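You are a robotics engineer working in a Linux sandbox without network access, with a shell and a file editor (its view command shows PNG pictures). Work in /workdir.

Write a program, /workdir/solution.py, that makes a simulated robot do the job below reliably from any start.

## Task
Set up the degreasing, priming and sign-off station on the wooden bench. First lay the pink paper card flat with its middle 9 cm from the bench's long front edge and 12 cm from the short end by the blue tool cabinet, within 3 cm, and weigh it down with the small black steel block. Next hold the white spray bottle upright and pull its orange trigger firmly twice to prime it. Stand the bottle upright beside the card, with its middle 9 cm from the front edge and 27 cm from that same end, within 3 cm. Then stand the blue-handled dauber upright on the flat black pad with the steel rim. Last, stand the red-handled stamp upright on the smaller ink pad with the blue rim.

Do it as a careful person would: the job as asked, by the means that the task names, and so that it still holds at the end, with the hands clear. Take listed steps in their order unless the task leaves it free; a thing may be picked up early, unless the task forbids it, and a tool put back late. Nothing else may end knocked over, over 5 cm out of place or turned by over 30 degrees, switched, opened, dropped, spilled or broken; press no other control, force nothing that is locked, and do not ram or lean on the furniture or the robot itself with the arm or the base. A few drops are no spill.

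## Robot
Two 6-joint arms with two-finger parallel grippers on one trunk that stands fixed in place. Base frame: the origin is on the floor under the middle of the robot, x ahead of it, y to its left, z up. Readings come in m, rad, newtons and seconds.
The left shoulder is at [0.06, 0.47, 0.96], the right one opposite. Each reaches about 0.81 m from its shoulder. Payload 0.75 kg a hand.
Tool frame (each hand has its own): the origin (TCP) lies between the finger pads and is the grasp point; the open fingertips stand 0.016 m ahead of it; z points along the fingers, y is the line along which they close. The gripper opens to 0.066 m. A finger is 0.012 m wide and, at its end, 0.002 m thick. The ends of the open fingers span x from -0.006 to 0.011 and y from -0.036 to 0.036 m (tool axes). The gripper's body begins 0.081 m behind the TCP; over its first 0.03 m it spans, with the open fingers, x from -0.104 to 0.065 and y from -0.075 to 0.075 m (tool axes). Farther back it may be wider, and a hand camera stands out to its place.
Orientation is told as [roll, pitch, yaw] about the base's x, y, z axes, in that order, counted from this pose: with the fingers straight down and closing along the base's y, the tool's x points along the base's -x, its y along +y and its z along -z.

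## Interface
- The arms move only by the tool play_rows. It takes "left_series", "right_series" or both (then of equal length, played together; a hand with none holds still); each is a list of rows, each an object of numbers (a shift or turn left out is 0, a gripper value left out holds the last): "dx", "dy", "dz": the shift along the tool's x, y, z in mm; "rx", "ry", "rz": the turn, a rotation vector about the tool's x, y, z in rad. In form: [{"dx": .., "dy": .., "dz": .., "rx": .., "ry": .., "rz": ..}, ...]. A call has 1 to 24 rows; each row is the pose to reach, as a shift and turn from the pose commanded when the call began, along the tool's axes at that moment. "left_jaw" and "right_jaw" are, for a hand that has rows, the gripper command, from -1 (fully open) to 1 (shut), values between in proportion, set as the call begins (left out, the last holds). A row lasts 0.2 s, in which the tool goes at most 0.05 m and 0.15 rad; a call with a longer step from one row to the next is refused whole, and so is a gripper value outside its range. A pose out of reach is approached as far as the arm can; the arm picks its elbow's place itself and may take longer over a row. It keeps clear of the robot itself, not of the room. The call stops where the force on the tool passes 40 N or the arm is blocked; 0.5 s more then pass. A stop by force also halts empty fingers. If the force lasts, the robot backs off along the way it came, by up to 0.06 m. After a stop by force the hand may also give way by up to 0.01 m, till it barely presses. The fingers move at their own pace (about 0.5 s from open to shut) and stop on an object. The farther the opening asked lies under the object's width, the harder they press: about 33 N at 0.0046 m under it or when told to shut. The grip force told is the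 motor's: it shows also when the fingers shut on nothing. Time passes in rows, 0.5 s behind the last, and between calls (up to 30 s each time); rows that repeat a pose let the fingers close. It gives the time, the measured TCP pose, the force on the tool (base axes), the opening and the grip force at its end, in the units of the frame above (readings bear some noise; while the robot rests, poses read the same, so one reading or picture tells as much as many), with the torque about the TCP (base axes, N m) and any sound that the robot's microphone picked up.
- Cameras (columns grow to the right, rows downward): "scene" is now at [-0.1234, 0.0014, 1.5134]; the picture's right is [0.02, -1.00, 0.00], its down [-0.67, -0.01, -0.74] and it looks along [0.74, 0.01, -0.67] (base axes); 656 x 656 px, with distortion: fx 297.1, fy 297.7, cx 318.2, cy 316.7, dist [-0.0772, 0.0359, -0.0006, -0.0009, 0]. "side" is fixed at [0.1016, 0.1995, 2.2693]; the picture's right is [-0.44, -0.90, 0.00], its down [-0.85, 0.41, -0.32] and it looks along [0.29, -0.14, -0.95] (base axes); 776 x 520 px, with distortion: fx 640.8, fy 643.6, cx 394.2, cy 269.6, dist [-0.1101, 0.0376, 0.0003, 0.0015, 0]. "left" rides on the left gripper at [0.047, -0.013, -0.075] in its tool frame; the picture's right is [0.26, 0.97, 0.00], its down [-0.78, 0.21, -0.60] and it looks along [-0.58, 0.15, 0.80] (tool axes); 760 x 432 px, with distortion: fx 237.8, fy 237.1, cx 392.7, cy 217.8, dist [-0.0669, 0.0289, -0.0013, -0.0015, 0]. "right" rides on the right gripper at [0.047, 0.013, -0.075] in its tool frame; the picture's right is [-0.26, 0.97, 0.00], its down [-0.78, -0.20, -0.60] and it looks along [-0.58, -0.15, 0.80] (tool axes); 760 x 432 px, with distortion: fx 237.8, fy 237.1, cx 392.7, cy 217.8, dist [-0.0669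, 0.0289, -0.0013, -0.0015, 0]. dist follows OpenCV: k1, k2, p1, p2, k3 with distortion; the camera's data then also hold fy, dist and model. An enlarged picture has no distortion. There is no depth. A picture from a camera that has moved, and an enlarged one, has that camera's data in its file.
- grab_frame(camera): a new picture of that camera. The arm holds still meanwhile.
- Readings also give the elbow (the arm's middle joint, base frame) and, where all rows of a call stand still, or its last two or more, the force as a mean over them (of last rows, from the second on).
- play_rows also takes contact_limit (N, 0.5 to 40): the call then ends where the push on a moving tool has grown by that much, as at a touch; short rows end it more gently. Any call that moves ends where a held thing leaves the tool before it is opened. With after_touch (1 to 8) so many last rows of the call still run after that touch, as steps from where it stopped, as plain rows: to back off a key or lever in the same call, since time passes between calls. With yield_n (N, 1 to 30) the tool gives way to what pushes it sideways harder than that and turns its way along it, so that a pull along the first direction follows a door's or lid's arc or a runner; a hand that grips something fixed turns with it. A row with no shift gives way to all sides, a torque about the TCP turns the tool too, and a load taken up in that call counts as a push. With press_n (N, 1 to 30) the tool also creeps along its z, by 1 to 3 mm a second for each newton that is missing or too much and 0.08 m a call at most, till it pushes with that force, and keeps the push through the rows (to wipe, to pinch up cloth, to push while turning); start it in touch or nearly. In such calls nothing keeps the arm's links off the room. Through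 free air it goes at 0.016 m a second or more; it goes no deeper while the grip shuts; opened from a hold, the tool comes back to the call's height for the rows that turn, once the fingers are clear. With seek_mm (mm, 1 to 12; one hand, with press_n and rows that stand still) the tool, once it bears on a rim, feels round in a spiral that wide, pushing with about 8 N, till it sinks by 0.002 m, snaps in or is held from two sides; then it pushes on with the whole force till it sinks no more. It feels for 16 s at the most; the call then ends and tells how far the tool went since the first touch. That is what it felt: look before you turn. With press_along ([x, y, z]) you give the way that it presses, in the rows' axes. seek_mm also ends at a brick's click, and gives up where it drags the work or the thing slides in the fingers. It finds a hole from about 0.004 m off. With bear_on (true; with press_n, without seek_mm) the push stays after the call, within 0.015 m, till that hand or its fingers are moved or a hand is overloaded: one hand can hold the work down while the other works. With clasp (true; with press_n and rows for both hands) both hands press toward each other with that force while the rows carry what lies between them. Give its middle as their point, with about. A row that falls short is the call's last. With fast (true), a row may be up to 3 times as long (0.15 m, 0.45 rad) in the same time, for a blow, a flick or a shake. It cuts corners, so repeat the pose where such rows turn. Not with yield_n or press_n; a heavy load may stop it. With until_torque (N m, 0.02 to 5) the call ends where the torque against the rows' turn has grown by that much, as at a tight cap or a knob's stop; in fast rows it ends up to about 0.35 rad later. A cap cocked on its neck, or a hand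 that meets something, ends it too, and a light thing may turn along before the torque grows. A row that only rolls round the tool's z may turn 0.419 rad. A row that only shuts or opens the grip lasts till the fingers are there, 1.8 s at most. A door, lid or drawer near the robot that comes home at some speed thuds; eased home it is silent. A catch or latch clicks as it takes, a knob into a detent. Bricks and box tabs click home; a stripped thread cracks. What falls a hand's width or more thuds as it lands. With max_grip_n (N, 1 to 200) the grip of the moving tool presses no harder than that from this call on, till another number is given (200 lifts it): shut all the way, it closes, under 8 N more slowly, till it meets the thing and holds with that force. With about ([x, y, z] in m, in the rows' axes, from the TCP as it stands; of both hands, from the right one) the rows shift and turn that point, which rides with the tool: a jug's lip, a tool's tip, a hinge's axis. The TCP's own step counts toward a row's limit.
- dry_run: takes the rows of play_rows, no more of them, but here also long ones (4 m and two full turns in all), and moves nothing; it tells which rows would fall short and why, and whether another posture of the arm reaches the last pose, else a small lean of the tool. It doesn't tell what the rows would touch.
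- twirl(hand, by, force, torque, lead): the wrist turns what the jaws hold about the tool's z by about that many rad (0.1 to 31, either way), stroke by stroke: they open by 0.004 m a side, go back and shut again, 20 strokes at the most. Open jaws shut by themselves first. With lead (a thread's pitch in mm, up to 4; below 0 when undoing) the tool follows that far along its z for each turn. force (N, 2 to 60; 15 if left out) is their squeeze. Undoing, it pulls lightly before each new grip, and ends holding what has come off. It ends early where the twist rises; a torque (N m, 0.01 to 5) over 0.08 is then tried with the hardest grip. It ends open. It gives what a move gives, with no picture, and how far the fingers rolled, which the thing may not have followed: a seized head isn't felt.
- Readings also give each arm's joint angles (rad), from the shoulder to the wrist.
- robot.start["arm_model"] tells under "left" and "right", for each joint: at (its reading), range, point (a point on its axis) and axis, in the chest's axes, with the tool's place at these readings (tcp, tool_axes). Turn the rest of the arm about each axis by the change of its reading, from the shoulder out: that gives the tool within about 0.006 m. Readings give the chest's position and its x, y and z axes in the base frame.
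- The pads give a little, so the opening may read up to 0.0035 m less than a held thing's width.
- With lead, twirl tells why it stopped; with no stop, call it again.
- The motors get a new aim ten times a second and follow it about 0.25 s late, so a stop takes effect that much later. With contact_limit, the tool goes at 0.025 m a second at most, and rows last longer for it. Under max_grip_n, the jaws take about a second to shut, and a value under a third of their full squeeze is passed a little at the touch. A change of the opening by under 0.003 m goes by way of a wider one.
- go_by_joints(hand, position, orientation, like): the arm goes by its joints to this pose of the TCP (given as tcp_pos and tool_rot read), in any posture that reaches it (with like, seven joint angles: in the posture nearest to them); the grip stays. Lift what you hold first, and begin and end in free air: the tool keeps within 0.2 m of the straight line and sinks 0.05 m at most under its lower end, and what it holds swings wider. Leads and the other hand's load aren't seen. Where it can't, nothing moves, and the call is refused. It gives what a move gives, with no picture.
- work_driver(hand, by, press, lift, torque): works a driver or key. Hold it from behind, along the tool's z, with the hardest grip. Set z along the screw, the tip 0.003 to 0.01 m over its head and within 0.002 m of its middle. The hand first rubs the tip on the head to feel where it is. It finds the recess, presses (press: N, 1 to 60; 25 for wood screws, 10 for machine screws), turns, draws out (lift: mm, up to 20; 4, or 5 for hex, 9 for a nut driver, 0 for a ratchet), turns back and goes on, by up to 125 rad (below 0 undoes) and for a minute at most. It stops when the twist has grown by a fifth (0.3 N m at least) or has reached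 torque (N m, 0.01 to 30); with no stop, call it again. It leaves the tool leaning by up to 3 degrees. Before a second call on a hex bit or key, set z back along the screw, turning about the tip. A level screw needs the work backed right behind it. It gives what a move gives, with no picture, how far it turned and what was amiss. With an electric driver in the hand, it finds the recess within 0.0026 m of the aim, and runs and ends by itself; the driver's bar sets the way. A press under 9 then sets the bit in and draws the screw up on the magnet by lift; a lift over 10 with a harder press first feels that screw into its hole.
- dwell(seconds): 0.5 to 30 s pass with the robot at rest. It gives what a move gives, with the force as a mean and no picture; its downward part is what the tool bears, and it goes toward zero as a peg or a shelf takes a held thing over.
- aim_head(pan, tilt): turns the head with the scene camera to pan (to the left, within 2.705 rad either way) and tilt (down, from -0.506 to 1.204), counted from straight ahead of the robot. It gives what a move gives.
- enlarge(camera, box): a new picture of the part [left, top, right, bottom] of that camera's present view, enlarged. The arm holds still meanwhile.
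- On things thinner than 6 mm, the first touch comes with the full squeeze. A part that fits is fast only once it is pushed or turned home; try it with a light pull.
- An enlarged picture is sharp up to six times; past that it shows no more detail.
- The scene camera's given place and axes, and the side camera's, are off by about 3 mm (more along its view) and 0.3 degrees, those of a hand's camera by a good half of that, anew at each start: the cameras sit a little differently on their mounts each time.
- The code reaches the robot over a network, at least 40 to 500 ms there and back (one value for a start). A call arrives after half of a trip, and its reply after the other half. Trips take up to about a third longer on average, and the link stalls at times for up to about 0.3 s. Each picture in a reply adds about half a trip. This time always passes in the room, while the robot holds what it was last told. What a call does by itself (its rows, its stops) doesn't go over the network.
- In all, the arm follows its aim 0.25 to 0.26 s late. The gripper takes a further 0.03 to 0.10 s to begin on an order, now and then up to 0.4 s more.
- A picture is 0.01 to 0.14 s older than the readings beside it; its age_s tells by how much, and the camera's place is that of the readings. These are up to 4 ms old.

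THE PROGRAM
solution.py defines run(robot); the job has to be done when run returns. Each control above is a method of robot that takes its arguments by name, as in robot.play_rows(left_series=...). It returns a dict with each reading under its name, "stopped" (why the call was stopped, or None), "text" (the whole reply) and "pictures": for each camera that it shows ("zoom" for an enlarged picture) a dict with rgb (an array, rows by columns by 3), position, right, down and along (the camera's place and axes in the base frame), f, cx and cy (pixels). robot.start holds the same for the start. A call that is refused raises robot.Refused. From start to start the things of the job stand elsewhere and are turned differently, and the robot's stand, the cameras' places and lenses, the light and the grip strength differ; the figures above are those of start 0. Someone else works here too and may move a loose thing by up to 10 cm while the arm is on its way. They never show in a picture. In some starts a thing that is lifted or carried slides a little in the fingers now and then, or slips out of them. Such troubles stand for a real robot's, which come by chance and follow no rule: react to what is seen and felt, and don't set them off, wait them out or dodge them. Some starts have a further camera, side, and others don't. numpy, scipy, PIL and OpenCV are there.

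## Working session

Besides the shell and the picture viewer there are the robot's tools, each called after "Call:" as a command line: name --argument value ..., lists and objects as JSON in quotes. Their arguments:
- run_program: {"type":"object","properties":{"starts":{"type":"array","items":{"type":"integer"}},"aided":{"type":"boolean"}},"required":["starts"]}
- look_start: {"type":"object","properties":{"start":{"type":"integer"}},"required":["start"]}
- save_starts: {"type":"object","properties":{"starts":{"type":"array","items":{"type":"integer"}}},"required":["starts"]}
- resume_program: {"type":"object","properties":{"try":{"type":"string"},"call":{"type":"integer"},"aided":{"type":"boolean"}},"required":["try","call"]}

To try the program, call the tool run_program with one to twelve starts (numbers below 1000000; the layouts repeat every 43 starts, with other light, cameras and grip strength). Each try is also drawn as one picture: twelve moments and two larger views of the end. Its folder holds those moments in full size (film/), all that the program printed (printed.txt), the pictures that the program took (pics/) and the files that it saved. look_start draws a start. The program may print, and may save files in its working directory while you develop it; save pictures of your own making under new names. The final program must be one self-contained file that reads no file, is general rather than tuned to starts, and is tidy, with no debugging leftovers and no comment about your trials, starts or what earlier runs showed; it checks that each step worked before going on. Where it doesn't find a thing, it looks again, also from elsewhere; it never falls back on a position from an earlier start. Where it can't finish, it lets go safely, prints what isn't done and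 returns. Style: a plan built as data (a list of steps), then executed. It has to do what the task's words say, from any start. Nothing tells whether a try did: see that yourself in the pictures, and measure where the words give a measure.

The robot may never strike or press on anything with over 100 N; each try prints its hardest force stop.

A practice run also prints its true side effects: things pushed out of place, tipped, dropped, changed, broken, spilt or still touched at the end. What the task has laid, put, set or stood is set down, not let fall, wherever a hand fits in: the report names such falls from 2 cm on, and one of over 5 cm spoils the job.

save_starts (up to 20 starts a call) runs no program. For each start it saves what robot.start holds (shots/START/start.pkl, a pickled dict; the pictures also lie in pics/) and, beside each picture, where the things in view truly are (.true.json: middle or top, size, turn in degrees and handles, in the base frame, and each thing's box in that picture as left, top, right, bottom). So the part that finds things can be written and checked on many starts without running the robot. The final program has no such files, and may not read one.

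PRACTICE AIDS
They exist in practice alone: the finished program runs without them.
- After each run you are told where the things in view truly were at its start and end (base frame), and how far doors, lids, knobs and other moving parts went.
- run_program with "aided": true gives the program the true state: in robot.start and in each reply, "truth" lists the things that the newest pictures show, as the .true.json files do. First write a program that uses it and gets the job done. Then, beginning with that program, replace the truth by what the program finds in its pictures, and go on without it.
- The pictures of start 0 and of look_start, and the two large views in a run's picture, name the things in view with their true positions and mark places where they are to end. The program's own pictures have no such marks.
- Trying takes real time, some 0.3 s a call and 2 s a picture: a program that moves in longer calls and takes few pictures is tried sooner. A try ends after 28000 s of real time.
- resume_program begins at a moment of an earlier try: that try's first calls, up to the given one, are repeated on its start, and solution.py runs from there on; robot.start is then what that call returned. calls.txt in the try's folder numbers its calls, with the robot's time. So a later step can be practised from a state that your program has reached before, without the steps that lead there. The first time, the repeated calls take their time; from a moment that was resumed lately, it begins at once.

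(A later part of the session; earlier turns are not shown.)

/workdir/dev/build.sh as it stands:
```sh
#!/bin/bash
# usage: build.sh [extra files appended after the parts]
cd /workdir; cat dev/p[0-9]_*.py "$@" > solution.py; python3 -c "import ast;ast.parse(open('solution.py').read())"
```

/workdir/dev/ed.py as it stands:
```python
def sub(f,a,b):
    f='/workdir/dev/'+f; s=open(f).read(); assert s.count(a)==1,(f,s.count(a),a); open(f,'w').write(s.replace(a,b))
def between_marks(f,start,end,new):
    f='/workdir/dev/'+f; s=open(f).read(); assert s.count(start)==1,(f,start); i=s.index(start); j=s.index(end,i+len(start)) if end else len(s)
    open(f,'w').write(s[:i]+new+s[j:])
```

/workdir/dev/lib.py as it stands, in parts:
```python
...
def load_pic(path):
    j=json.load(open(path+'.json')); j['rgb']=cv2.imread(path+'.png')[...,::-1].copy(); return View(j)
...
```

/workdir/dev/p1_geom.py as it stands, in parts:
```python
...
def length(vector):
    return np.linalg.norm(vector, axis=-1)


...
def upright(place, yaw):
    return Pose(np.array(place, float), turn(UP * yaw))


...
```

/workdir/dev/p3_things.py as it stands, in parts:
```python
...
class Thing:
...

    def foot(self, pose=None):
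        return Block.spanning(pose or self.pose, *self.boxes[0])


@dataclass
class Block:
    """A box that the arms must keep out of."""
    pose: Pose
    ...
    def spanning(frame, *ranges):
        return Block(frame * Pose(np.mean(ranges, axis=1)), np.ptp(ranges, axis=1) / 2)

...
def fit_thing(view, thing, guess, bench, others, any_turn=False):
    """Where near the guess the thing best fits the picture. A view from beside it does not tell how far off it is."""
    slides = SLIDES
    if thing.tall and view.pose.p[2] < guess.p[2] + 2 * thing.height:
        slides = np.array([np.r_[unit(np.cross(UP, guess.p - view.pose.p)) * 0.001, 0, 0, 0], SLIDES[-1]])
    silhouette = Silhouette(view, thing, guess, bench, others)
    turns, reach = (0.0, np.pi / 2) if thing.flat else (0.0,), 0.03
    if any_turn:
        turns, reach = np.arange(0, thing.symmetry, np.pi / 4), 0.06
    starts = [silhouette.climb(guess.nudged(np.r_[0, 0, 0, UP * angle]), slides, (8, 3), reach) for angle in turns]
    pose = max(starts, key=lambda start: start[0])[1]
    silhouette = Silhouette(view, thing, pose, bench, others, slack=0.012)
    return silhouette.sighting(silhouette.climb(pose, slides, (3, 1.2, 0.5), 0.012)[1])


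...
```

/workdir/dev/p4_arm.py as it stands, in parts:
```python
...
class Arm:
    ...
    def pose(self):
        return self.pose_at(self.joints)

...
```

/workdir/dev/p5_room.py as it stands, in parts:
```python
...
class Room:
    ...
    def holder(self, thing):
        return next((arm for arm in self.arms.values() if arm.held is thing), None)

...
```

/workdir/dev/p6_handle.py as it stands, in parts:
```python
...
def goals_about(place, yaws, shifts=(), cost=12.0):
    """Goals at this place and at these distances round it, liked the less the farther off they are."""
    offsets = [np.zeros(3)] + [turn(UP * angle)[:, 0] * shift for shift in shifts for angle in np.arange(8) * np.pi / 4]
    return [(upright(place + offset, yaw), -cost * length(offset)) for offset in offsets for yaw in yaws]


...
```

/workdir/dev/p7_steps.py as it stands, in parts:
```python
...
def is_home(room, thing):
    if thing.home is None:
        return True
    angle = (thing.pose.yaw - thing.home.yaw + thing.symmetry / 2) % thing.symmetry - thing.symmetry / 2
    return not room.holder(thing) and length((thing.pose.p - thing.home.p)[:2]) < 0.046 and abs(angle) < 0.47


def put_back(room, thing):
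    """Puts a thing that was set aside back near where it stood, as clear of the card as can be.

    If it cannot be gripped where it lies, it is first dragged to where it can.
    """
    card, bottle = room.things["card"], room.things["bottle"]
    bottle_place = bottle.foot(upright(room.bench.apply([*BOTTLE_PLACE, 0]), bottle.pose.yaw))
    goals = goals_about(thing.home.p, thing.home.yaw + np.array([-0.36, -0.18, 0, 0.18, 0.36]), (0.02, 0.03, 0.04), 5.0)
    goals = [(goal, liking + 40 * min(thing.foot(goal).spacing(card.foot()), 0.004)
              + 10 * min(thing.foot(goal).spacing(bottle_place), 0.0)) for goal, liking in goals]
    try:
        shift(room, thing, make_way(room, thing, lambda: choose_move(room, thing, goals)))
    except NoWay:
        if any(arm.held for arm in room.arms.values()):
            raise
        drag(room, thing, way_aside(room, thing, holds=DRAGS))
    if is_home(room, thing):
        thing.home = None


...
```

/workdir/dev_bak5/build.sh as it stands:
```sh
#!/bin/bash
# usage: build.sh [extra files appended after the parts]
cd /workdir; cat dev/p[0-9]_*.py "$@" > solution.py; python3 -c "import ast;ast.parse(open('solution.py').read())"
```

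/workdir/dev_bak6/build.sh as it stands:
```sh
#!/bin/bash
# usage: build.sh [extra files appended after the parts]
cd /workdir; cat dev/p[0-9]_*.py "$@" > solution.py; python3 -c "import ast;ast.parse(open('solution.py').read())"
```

View /workdir/runs/035_start176/film.png

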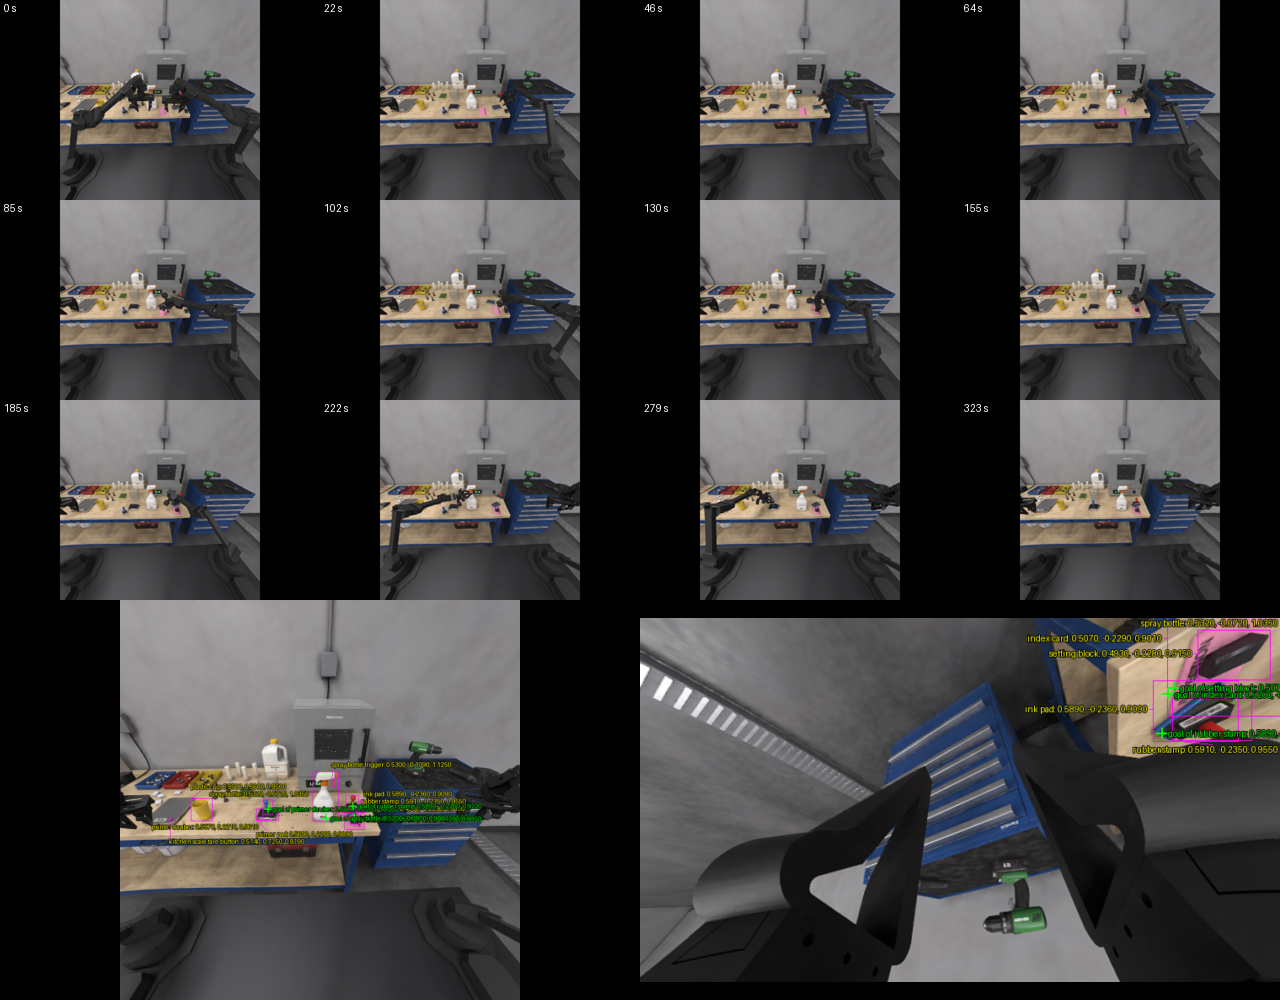

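```bash
cd /workdir; ls runs/035_start176/pics/*.png | xargs -n1 basename | tr '\n' ' '; head -c 600 runs/035_start176/calls.txt; grep -v -E "play_rows$|grab_frame$" runs/035_start176/calls.txt | cut -c1-150 | head -60
```

```text
000_left.png 000_right.png 000_scene.png 000_side.png 004_zoom.png 005_zoom.png 006_zoom.png 007_zoom.png 008_zoom.png 009_right.png 012_right.png 015_right.png 017_right.png 019_right.png 024_right.png 029_zoom.png 030_zoom.png 031_zoom.png 032_zoom.png 036_right.png 039_right.png 041_right.png 044_right.png 046_right.png 048_right.png 053_right.png 055_right.png 058_right.png 066_right.png 070_right.png 073_right.png 079_right.png 084_right.png 086_right.png 090_right.png 093_right.png 096_right.png 098_right.png 103_right.png 105_right.png 107_right.png 110_right.png 112_right.png 114_right.png 120_right.png 124_right.png 126_right.png 128_right.png 134_right.png 136_right.png 138_right.png 140_right.png 143_right.png 145_right.png 147_right.png 148_zoom.png 157_right.png 160_zoom.png 161_zoom.png 162_zoom.png 163_zoom.png 165_right.png 167_right.png 170_right.png 174_right.png 176_right.png 182_right.png 185_left.png 188_left.png 190_left.png 191_zoom.png 193_zoom.png 194_left.png 196_left.png 204_right.png 206_right.png 210_right.png 212_right.png 216_right.png 218_right.png 227_zoom.png 230_left.png 232_left.png 235_left.png 239_left.png 241_left.png 244_left.png 250_left.png 255_right.png 257_right.png 259_right.png 263_right.png 265_right.png 267_right.png 270_right.png 275_right.png 277_zoom.png 278_zoom.png 279_zoom.png 280_zoom.png 1 4.8 s play_rows
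2 9.6 s play_rows
3 9.6 s enlarge
4 10.0 s enlarge
5 10.1 s enlarge
6 10.2 s enlarge
7 10.3 s enlarge
8 15.5 s grab_frame
9 18.9 s play_rows
10 18.9 s grab_frame
11 22.2 s play_rows
12 22.2 s grab_frame
13 23.9 s play_rows
14 24.0 s grab_frame
15 25.8 s play_rows
16 25.8 s grab_frame
17 27.4 s play_rows
18 28.8 s play_rows
19 30.0 s play_rows
20 30.0 s grab_frame
21 31.4 s play_rows
22 33.1 s play_rows
23 36.3 s play_rows
24 36.3 s enlarge
25 36.4 s enlarge
26 36.5 s enlarge
27 36.6 s enlarge
28 40.2 s play_rows
29 43.4 s play_rows
30 43.4 s grab_frame
31 46.0 s play_rows
32 3 9.6 s enlarge
4 10.0 s enlarge
5 10.1 s enlarge
6 10.2 s enlarge
7 10.3 s enlarge
24 36.3 s enlarge
25 36.4 s enlarge
26 36.5 s enlarge
27 36.6 s enlarge
125 159.7 s enlarge
135 174.3 s enlarge
136 174.4 s enlarge
137 174.5 s enlarge
138 174.6 s enlarge
163 215.8 s enlarge
165 217.0 s enlarge
196 254.8 s enlarge
242 322.7 s enlarge
243 322.8 s enlarge
244 322.9 s enlarge
245 323.0 s enlarge
```

```bash
cd /workdir; python3 - <<'E'
import cv2,numpy as np
P='runs/035_start176/pics/'
z=[cv2.resize(cv2.imread(P+f'{n}_zoom.png'),(380,380)) for n in ('006','030','161','278')]
h=[]
for n in '019 024 048 053 055 058 120 124 128 134 136 138 140 143 145 147 157 170 174 176'.split():
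    i=cv2.resize(cv2.imread(P+f'{n}_right.png'),(380,216)); cv2.putText(i,n,(4,18),0,0.6,(0,255,255),2); h.append(i)
cv2.imwrite('m.png',np.vstack([np.hstack(z)]+[np.hstack(h[k:k+4]) for k in range(0,20,4)]))
E
bash dev/build.sh dev/dbg.py
```

```text
(no output)
```

View /workdir/m.png

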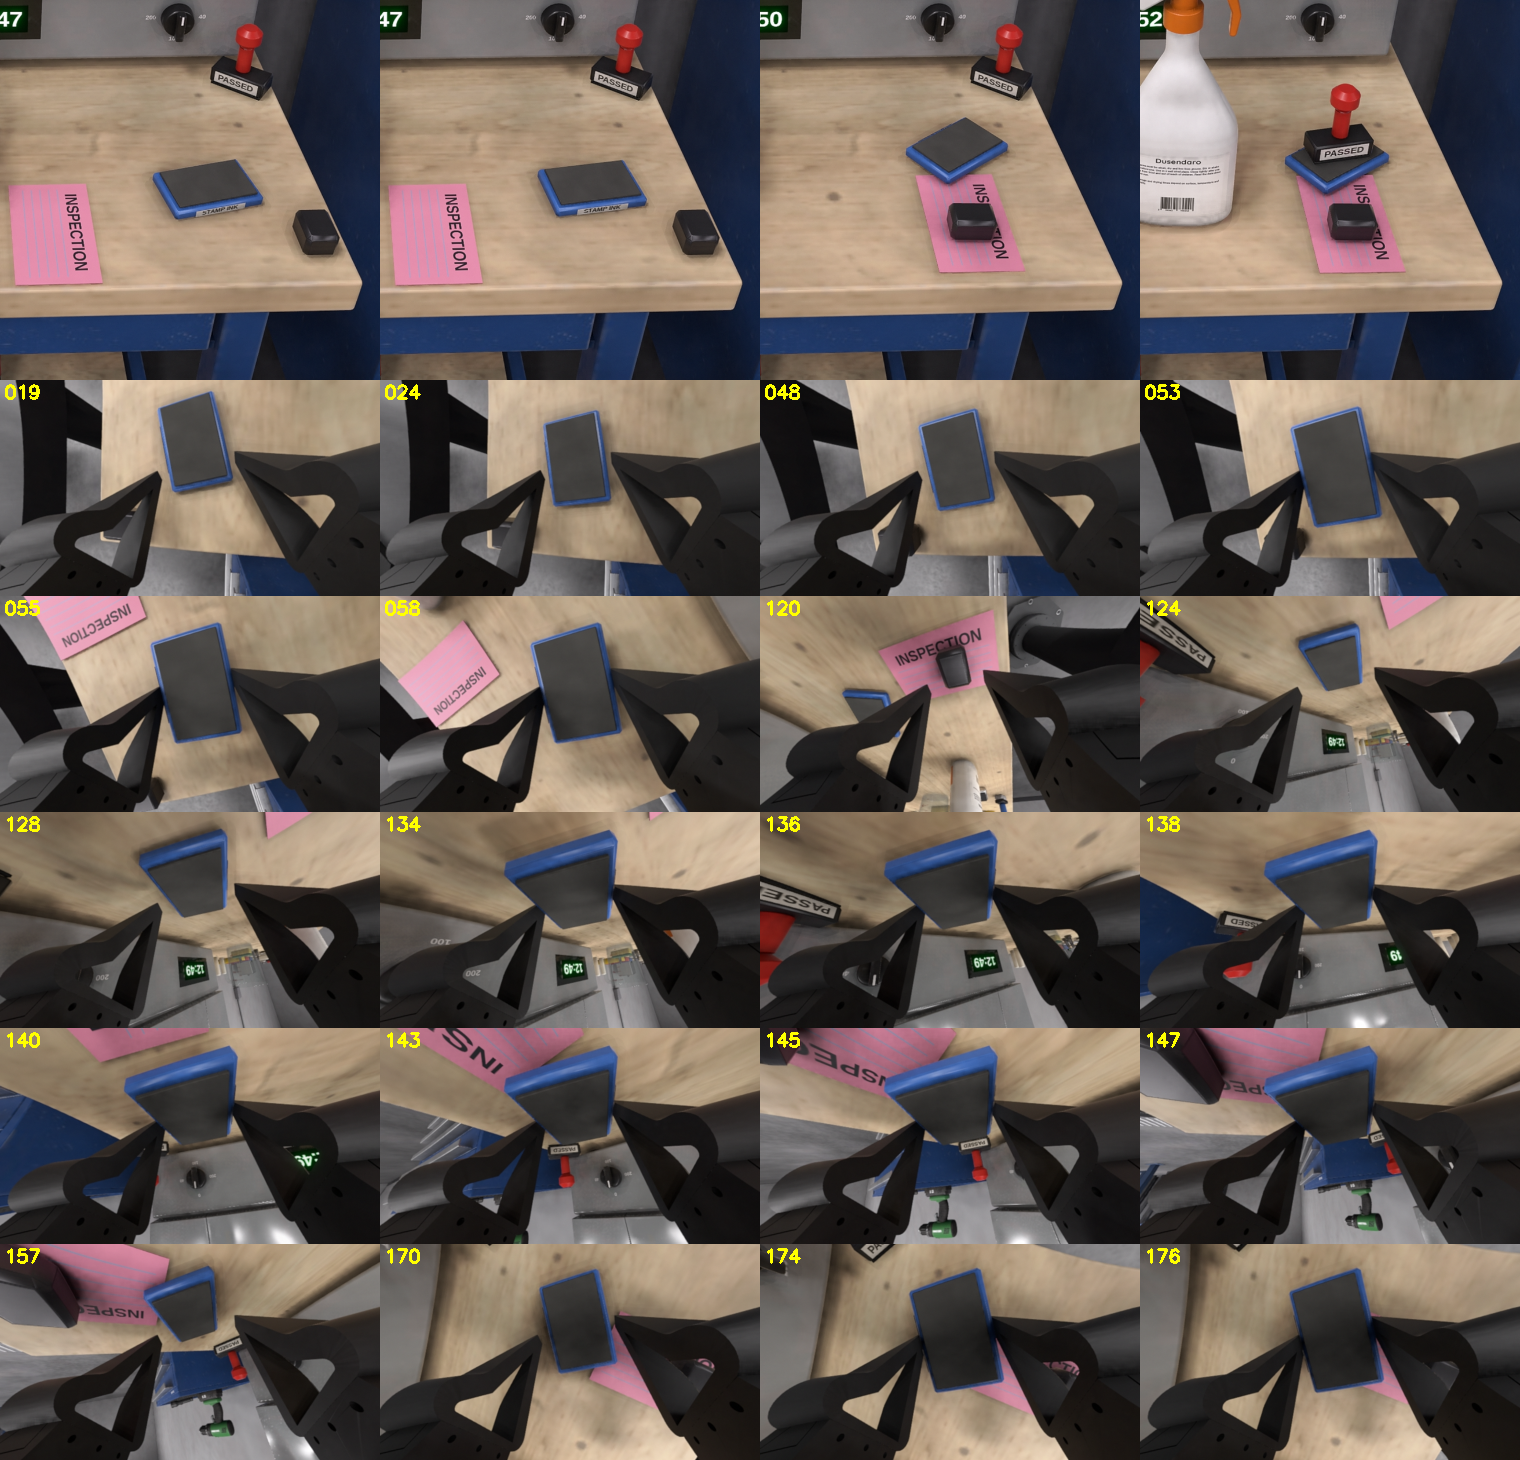

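Call:
run_program --starts '[176]' --aided true

```text
start 176: the program ran to its end; ended at 250 s after 182 calls; force stops 0; side effects: none; picture: runs/036_start176/film.png
truly, at the start (base frame, m): index card middle [0.498, -0.083, 0.901], turned 180.0 degrees; fitting bench top top [0.78, 0.85, 0.9], turned -90.0 degrees; setting block middle [0.48, -0.32, 0.912], turned 180.0 degrees; spray bottle middle [0.549, 0.03, 1.035], turned 90.0 degrees; spray bottle trigger middle [0.549, -0.006, 1.125], turned to -0.0 degrees (shut 0.0, open 20.0); primer dauber middle [0.477, 0.299, 0.942], turned -64.0 degrees; primer pad middle [0.56, 0.226, 0.909], turned -93.0 degrees; rubber stamp middle [0.721, -0.313, 0.939], turned -128.0 degrees; ink pad middle [0.548, -0.237, 0.907], turned -78.0 degrees
truly, at the end (base frame, m): index card middle [0.524, -0.212, 0.901], turned 180.0 degrees; fitting bench top top [0.78, 0.85, 0.9], turned -90.0 degrees; setting block middle [0.508, -0.212, 0.915], turned 91.0 degrees; spray bottle middle [0.535, -0.085, 1.035], turned 84.0 degrees; spray bottle trigger middle [0.531, -0.122, 1.125], turned to -0.0 degrees (shut 0.0, open 20.0); primer dauber middle [0.557, 0.223, 0.961], turned -95.0 degrees; primer pad middle [0.56, 0.226, 0.909], turned -93.0 degrees; rubber stamp middle [0.595, -0.233, 0.955], turned -90.0 degrees; ink pad middle [0.591, -0.234, 0.909], turned -99.0 degrees; plastic cup middle [0.55, 0.56, 0.95], turned 180.0 degrees; kitchen scale tare button middle [0.514, 0.725, 0.919], slid to -0.0 (shut 0.0, open 0.002)
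truly, parts that move: spray bottle trigger turns from 0 (shut) to 20 (open) degrees: -0 at the start, -0 to 20 on the way, -0 at the end; kitchen scale tare button slides from 0 (shut) to 2 (open) mm: -0 at the start, -0 to -0 on the way, -0 at the end; warming oven heat dial turns from 0 (shut) to 270 (open) degrees: -0 at the start, -0 to -0 on the way, -0 at the end; warming oven door turns from 0 (shut) to 110 (open) degrees: 0 at the start, 0 to 0 on the way, 0 at the end; right fitting bench drawer slides from 0 (shut) to 465 (open) mm: 0 at the start, 0 to 0 on the way, 0 at the end
All steps are done.
```

```bash
cd /workdir; sed -n 118,146p runs/035_start176/calls.txt | tr '\n' '|'; echo; grep -h -E "(hand|head) .* moved .*\] -?1[5-8][0-9] true" runs/0[23]*/trace.txt | awk '{print $2,$3,$4}' | sort | uniq -c; python3 - <<'E'
exec(open('/workdir/dev/lib.py').read())
for n in (134,136,138,140,143,145,147,157,165,167,170):
    v=load_pic(f'runs/035_start176/pics/{n}_right'); a=v.pose.R[:,2]
    print(n,(v.pose.p-[0.43,-0.35,0.9]).round(3),a.round(2))
E
ls runs/035_start176/film
```

```text
118 153.0 s grab_frame|119 154.9 s play_rows|120 155.0 s grab_frame|121 156.9 s play_rows|122 156.9 s grab_frame|123 158.9 s play_rows|124 159.1 s grab_frame|125 159.7 s enlarge|126 161.2 s play_rows|127 162.1 s play_rows|128 163.8 s play_rows|129 165.6 s play_rows|130 167.4 s play_rows|131 168.1 s play_rows|132 169.9 s play_rows|133 169.9 s grab_frame|134 174.3 s play_rows|135 174.3 s enlarge|136 174.4 s enlarge|137 174.5 s enlarge|138 174.6 s enlarge|139 180.9 s play_rows|140 181.0 s grab_frame|141 183.0 s play_rows|142 183.1 s grab_frame|143 185.3 s play_rows|144 185.3 s grab_frame|145 187.2 s play_rows|146 188.7 s play_rows|
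     11 hand card seen
134 [0.174 0.084 0.088] [ 0.43  0.82 -0.37]
136 [0.141 0.095 0.089] [ 0.7   0.6  -0.38]
138 [0.117 0.114 0.088] [ 0.87  0.28 -0.41]
140 [0.103 0.137 0.09 ] [ 0.9  -0.07 -0.44]
143 [0.104 0.155 0.084] [ 0.81 -0.38 -0.45]
145 [0.109 0.172 0.086] [ 0.62 -0.63 -0.46]
147 [0.125 0.181 0.087] [ 0.37 -0.81 -0.46]
157 [0.121 0.195 0.096] [ 0.45 -0.79 -0.43]
165 [0.135 0.142 0.148] [ 0.08  0.17 -0.98]
167 [0.155 0.12  0.146] [ 0.    0.21 -0.98]
170 [0.164 0.108 0.12 ] [-0.    0.21 -0.98]
00_0s.png
01_22s.png
02_46s.png
03_64s.png
04_85s.png
05_102s.png
06_130s.png
07_155s.png
08_185s.png
09_222s.png
10_279s.png
11_323s.png
```

```bash
cd /workdir; python3 - <<'E'
exec(open('/workdir/dev/ed.py').read())
sub('p3_things.py','''    def foot(self, pose=None):
        return Block.spanning(pose or self.pose, *self.boxes[0])
''','''    def foot(self, pose=None):
        return Block.spanning(pose or self.pose, *self.boxes[0])

    def least_turn(self, start, end):
        """The smallest turn after which the thing at the pose `start` looks as it does at `end`."""
        return (end.yaw - start.yaw + self.symmetry / 2) % self.symmetry - self.symmetry / 2
''')
sub('p3_things.py','''    pose = max(starts, key=lambda start: start[0])[1]
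''','''    pose = max(starts, key=lambda start: start[0])[1]
    pose = upright(pose.p, guess.yaw + thing.least_turn(guess, pose))
''')
sub('p7_steps.py','''    if thing.home is None:
        return True
    angle = (thing.pose.yaw - thing.home.yaw + thing.symmetry / 2) % thing.symmetry - thing.symmetry / 2
    return not room.holder(thing) and length((thing.pose.p - thing.home.p)[:2]) < 0.046 and abs(angle) < 0.47
''','''    if thing.home is None:
        return True
    distance, angle = length((thing.pose.p - thing.home.p)[:2]), thing.least_turn(thing.pose, thing.home)
    return not room.holder(thing) and distance < 0.046 and abs(angle) < 0.47
''')
sub('p7_steps.py','''    goals = goals_about(thing.home.p, thing.home.yaw + np.array([-0.36, -0.18, 0, 0.18, 0.36]), (0.02, 0.03, 0.04), 5.0)
''','''    yaws = thing.pose.yaw + thing.least_turn(thing.pose, thing.home) + np.array([-0.36, -0.18, 0, 0.18, 0.36])
    goals = goals_about(thing.home.p, yaws, (0.02, 0.03, 0.04), 5.0)
''')
E
awk 'length>120' dev/p[0-9]_*.py; bash dev/build.sh dev/dbg.py; grep -n "home" dev/p[0-9]_*.py | cut -c1-170; cat dev/t32.py | head -70
```

```text
dev/p3_things.py:14:    first_seen: where it stood at first.  home: where it is to go back to, once the robot has taken it.
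dev/p3_things.py:23:    home: Pose = None
dev/p6_handle.py:232:    thing.home = thing.home or (thing.pose if unmoved else thing.first_seen)
dev/p6_handle.py:381:    return [bottle.foot(pose) for pose in between(bottle.pose, goal, 0.04)] + [pad.foot(pad.home)]
dev/p7_steps.py:21:    pad_place = pad.foot(pad.home)
dev/p7_steps.py:34:def is_home(room, thing):
dev/p7_steps.py:35:    if thing.home is None:
dev/p7_steps.py:37:    distance, angle = length((thing.pose.p - thing.home.p)[:2]), thing.least_turn(thing.pose, thing.home)
dev/p7_steps.py:48:    yaws = thing.pose.yaw + thing.least_turn(thing.pose, thing.home) + np.array([-0.36, -0.18, 0, 0.18, 0.36])
dev/p7_steps.py:49:    goals = goals_about(thing.home.p, yaws, (0.02, 0.03, 0.04), 5.0)
dev/p7_steps.py:58:    if is_home(room, thing):
dev/p7_steps.py:59:        thing.home = None
dev/p7_steps.py:77:            goals = [(goal, liking + 30 * min(thing.foot(goal).spacing(pad.foot(pad.home)), 0.02))
dev/p7_steps.py:137:    """One hand holds the bottle up by its neck, over its place; the other presses the trigger home."""
dev/p7_steps.py:213:    Step("put the ink pad back, if it was in the way", put_back, is_home, ("ink pad",), tidying=True),
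# offline planning under jitter and co-worker moves
src=open('/workdir/dev/t7.py').read().split("if __name__")[0]; exec(src)
def jit(p,s=0.002,a=0.04): return upright(p.p+np.r_[rng.normal(size=2)*s,0],p.yaw+rng.normal()*a)
def shift(room,thing,m):
    say(room,thing,m); thing.home=thing.home or thing.first_seen; thing.pose=jit(m.goal)
def nudge(room,thing):
    for _ in range(50):
        d=rng.uniform(0.04,0.1); a=rng.uniform(0,2*np.pi); g=upright([*(thing.pose.p[:2]+d*np.array([np.cos(a),np.sin(a)])),0.9],thing.pose.yaw+rng.normal()*0.2)
        pts=room.bench.inverse().apply(g.apply(thing.points))
        if pts[:,:2].min()>0.005 and pts[:,0].max()<0.325 and elbow_room(room,thing,g)>0.005 and all(thing.foot(g).spacing(o.foot())>0.005 for o in room.known(thing)):
            thing.pose=g; out.append(f'<{thing.name} to {(room.bench.inverse().apply(g.p)[:2]*1000).round()}>'); return
def trial(s,seed,coworker):
    global rng,out
    rng=np.random.default_rng(1000*seed+s); room=true_room(s); out=[]; t0=time.time(); bad=False
    for t in room.things.values(): t.pose=t.first_seen=jit(t.pose)
    when=rng.choice([0,1,3,5,6]) if coworker else -1
    for n,step in enumerate(PLAN):
        things=[room.things[k] for k in step.names]
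        if n==when: nudge(room,things[rng.integers(len(things))] if n>=5 else things[0])
        fails=0
        for _ in range(7):
            if is_done(room,step) or fails>1: break
            try: step.do(room,*things,*step.details)
            except Planned: room.pulls=2*(step.do is prime or room.pulls>0)
            except Trouble as e: out.append('TROUBLE '+str(e)); fails+=1; room.setbacks[str(e)]+=1
        if not is_done(room,step): out.append('NOT DONE '+step.names[0]); bad=True
        room.finished.append(things[0])
    print('BAD' if bad else 'ok ',s,seed,f'{time.time()-t0:.0f}s',' | '.join(out),flush=True)
    return room
def pick_up(room,thing,m): pass
def clear_hands(room): pass
if __name__=='__main__':
    seed,co=int(sys.argv[1]),int(sys.argv[2])
    for s in map(int,sys.argv[3:]) if len(sys.argv)>3 else range(43): trial(s,seed,co)
```

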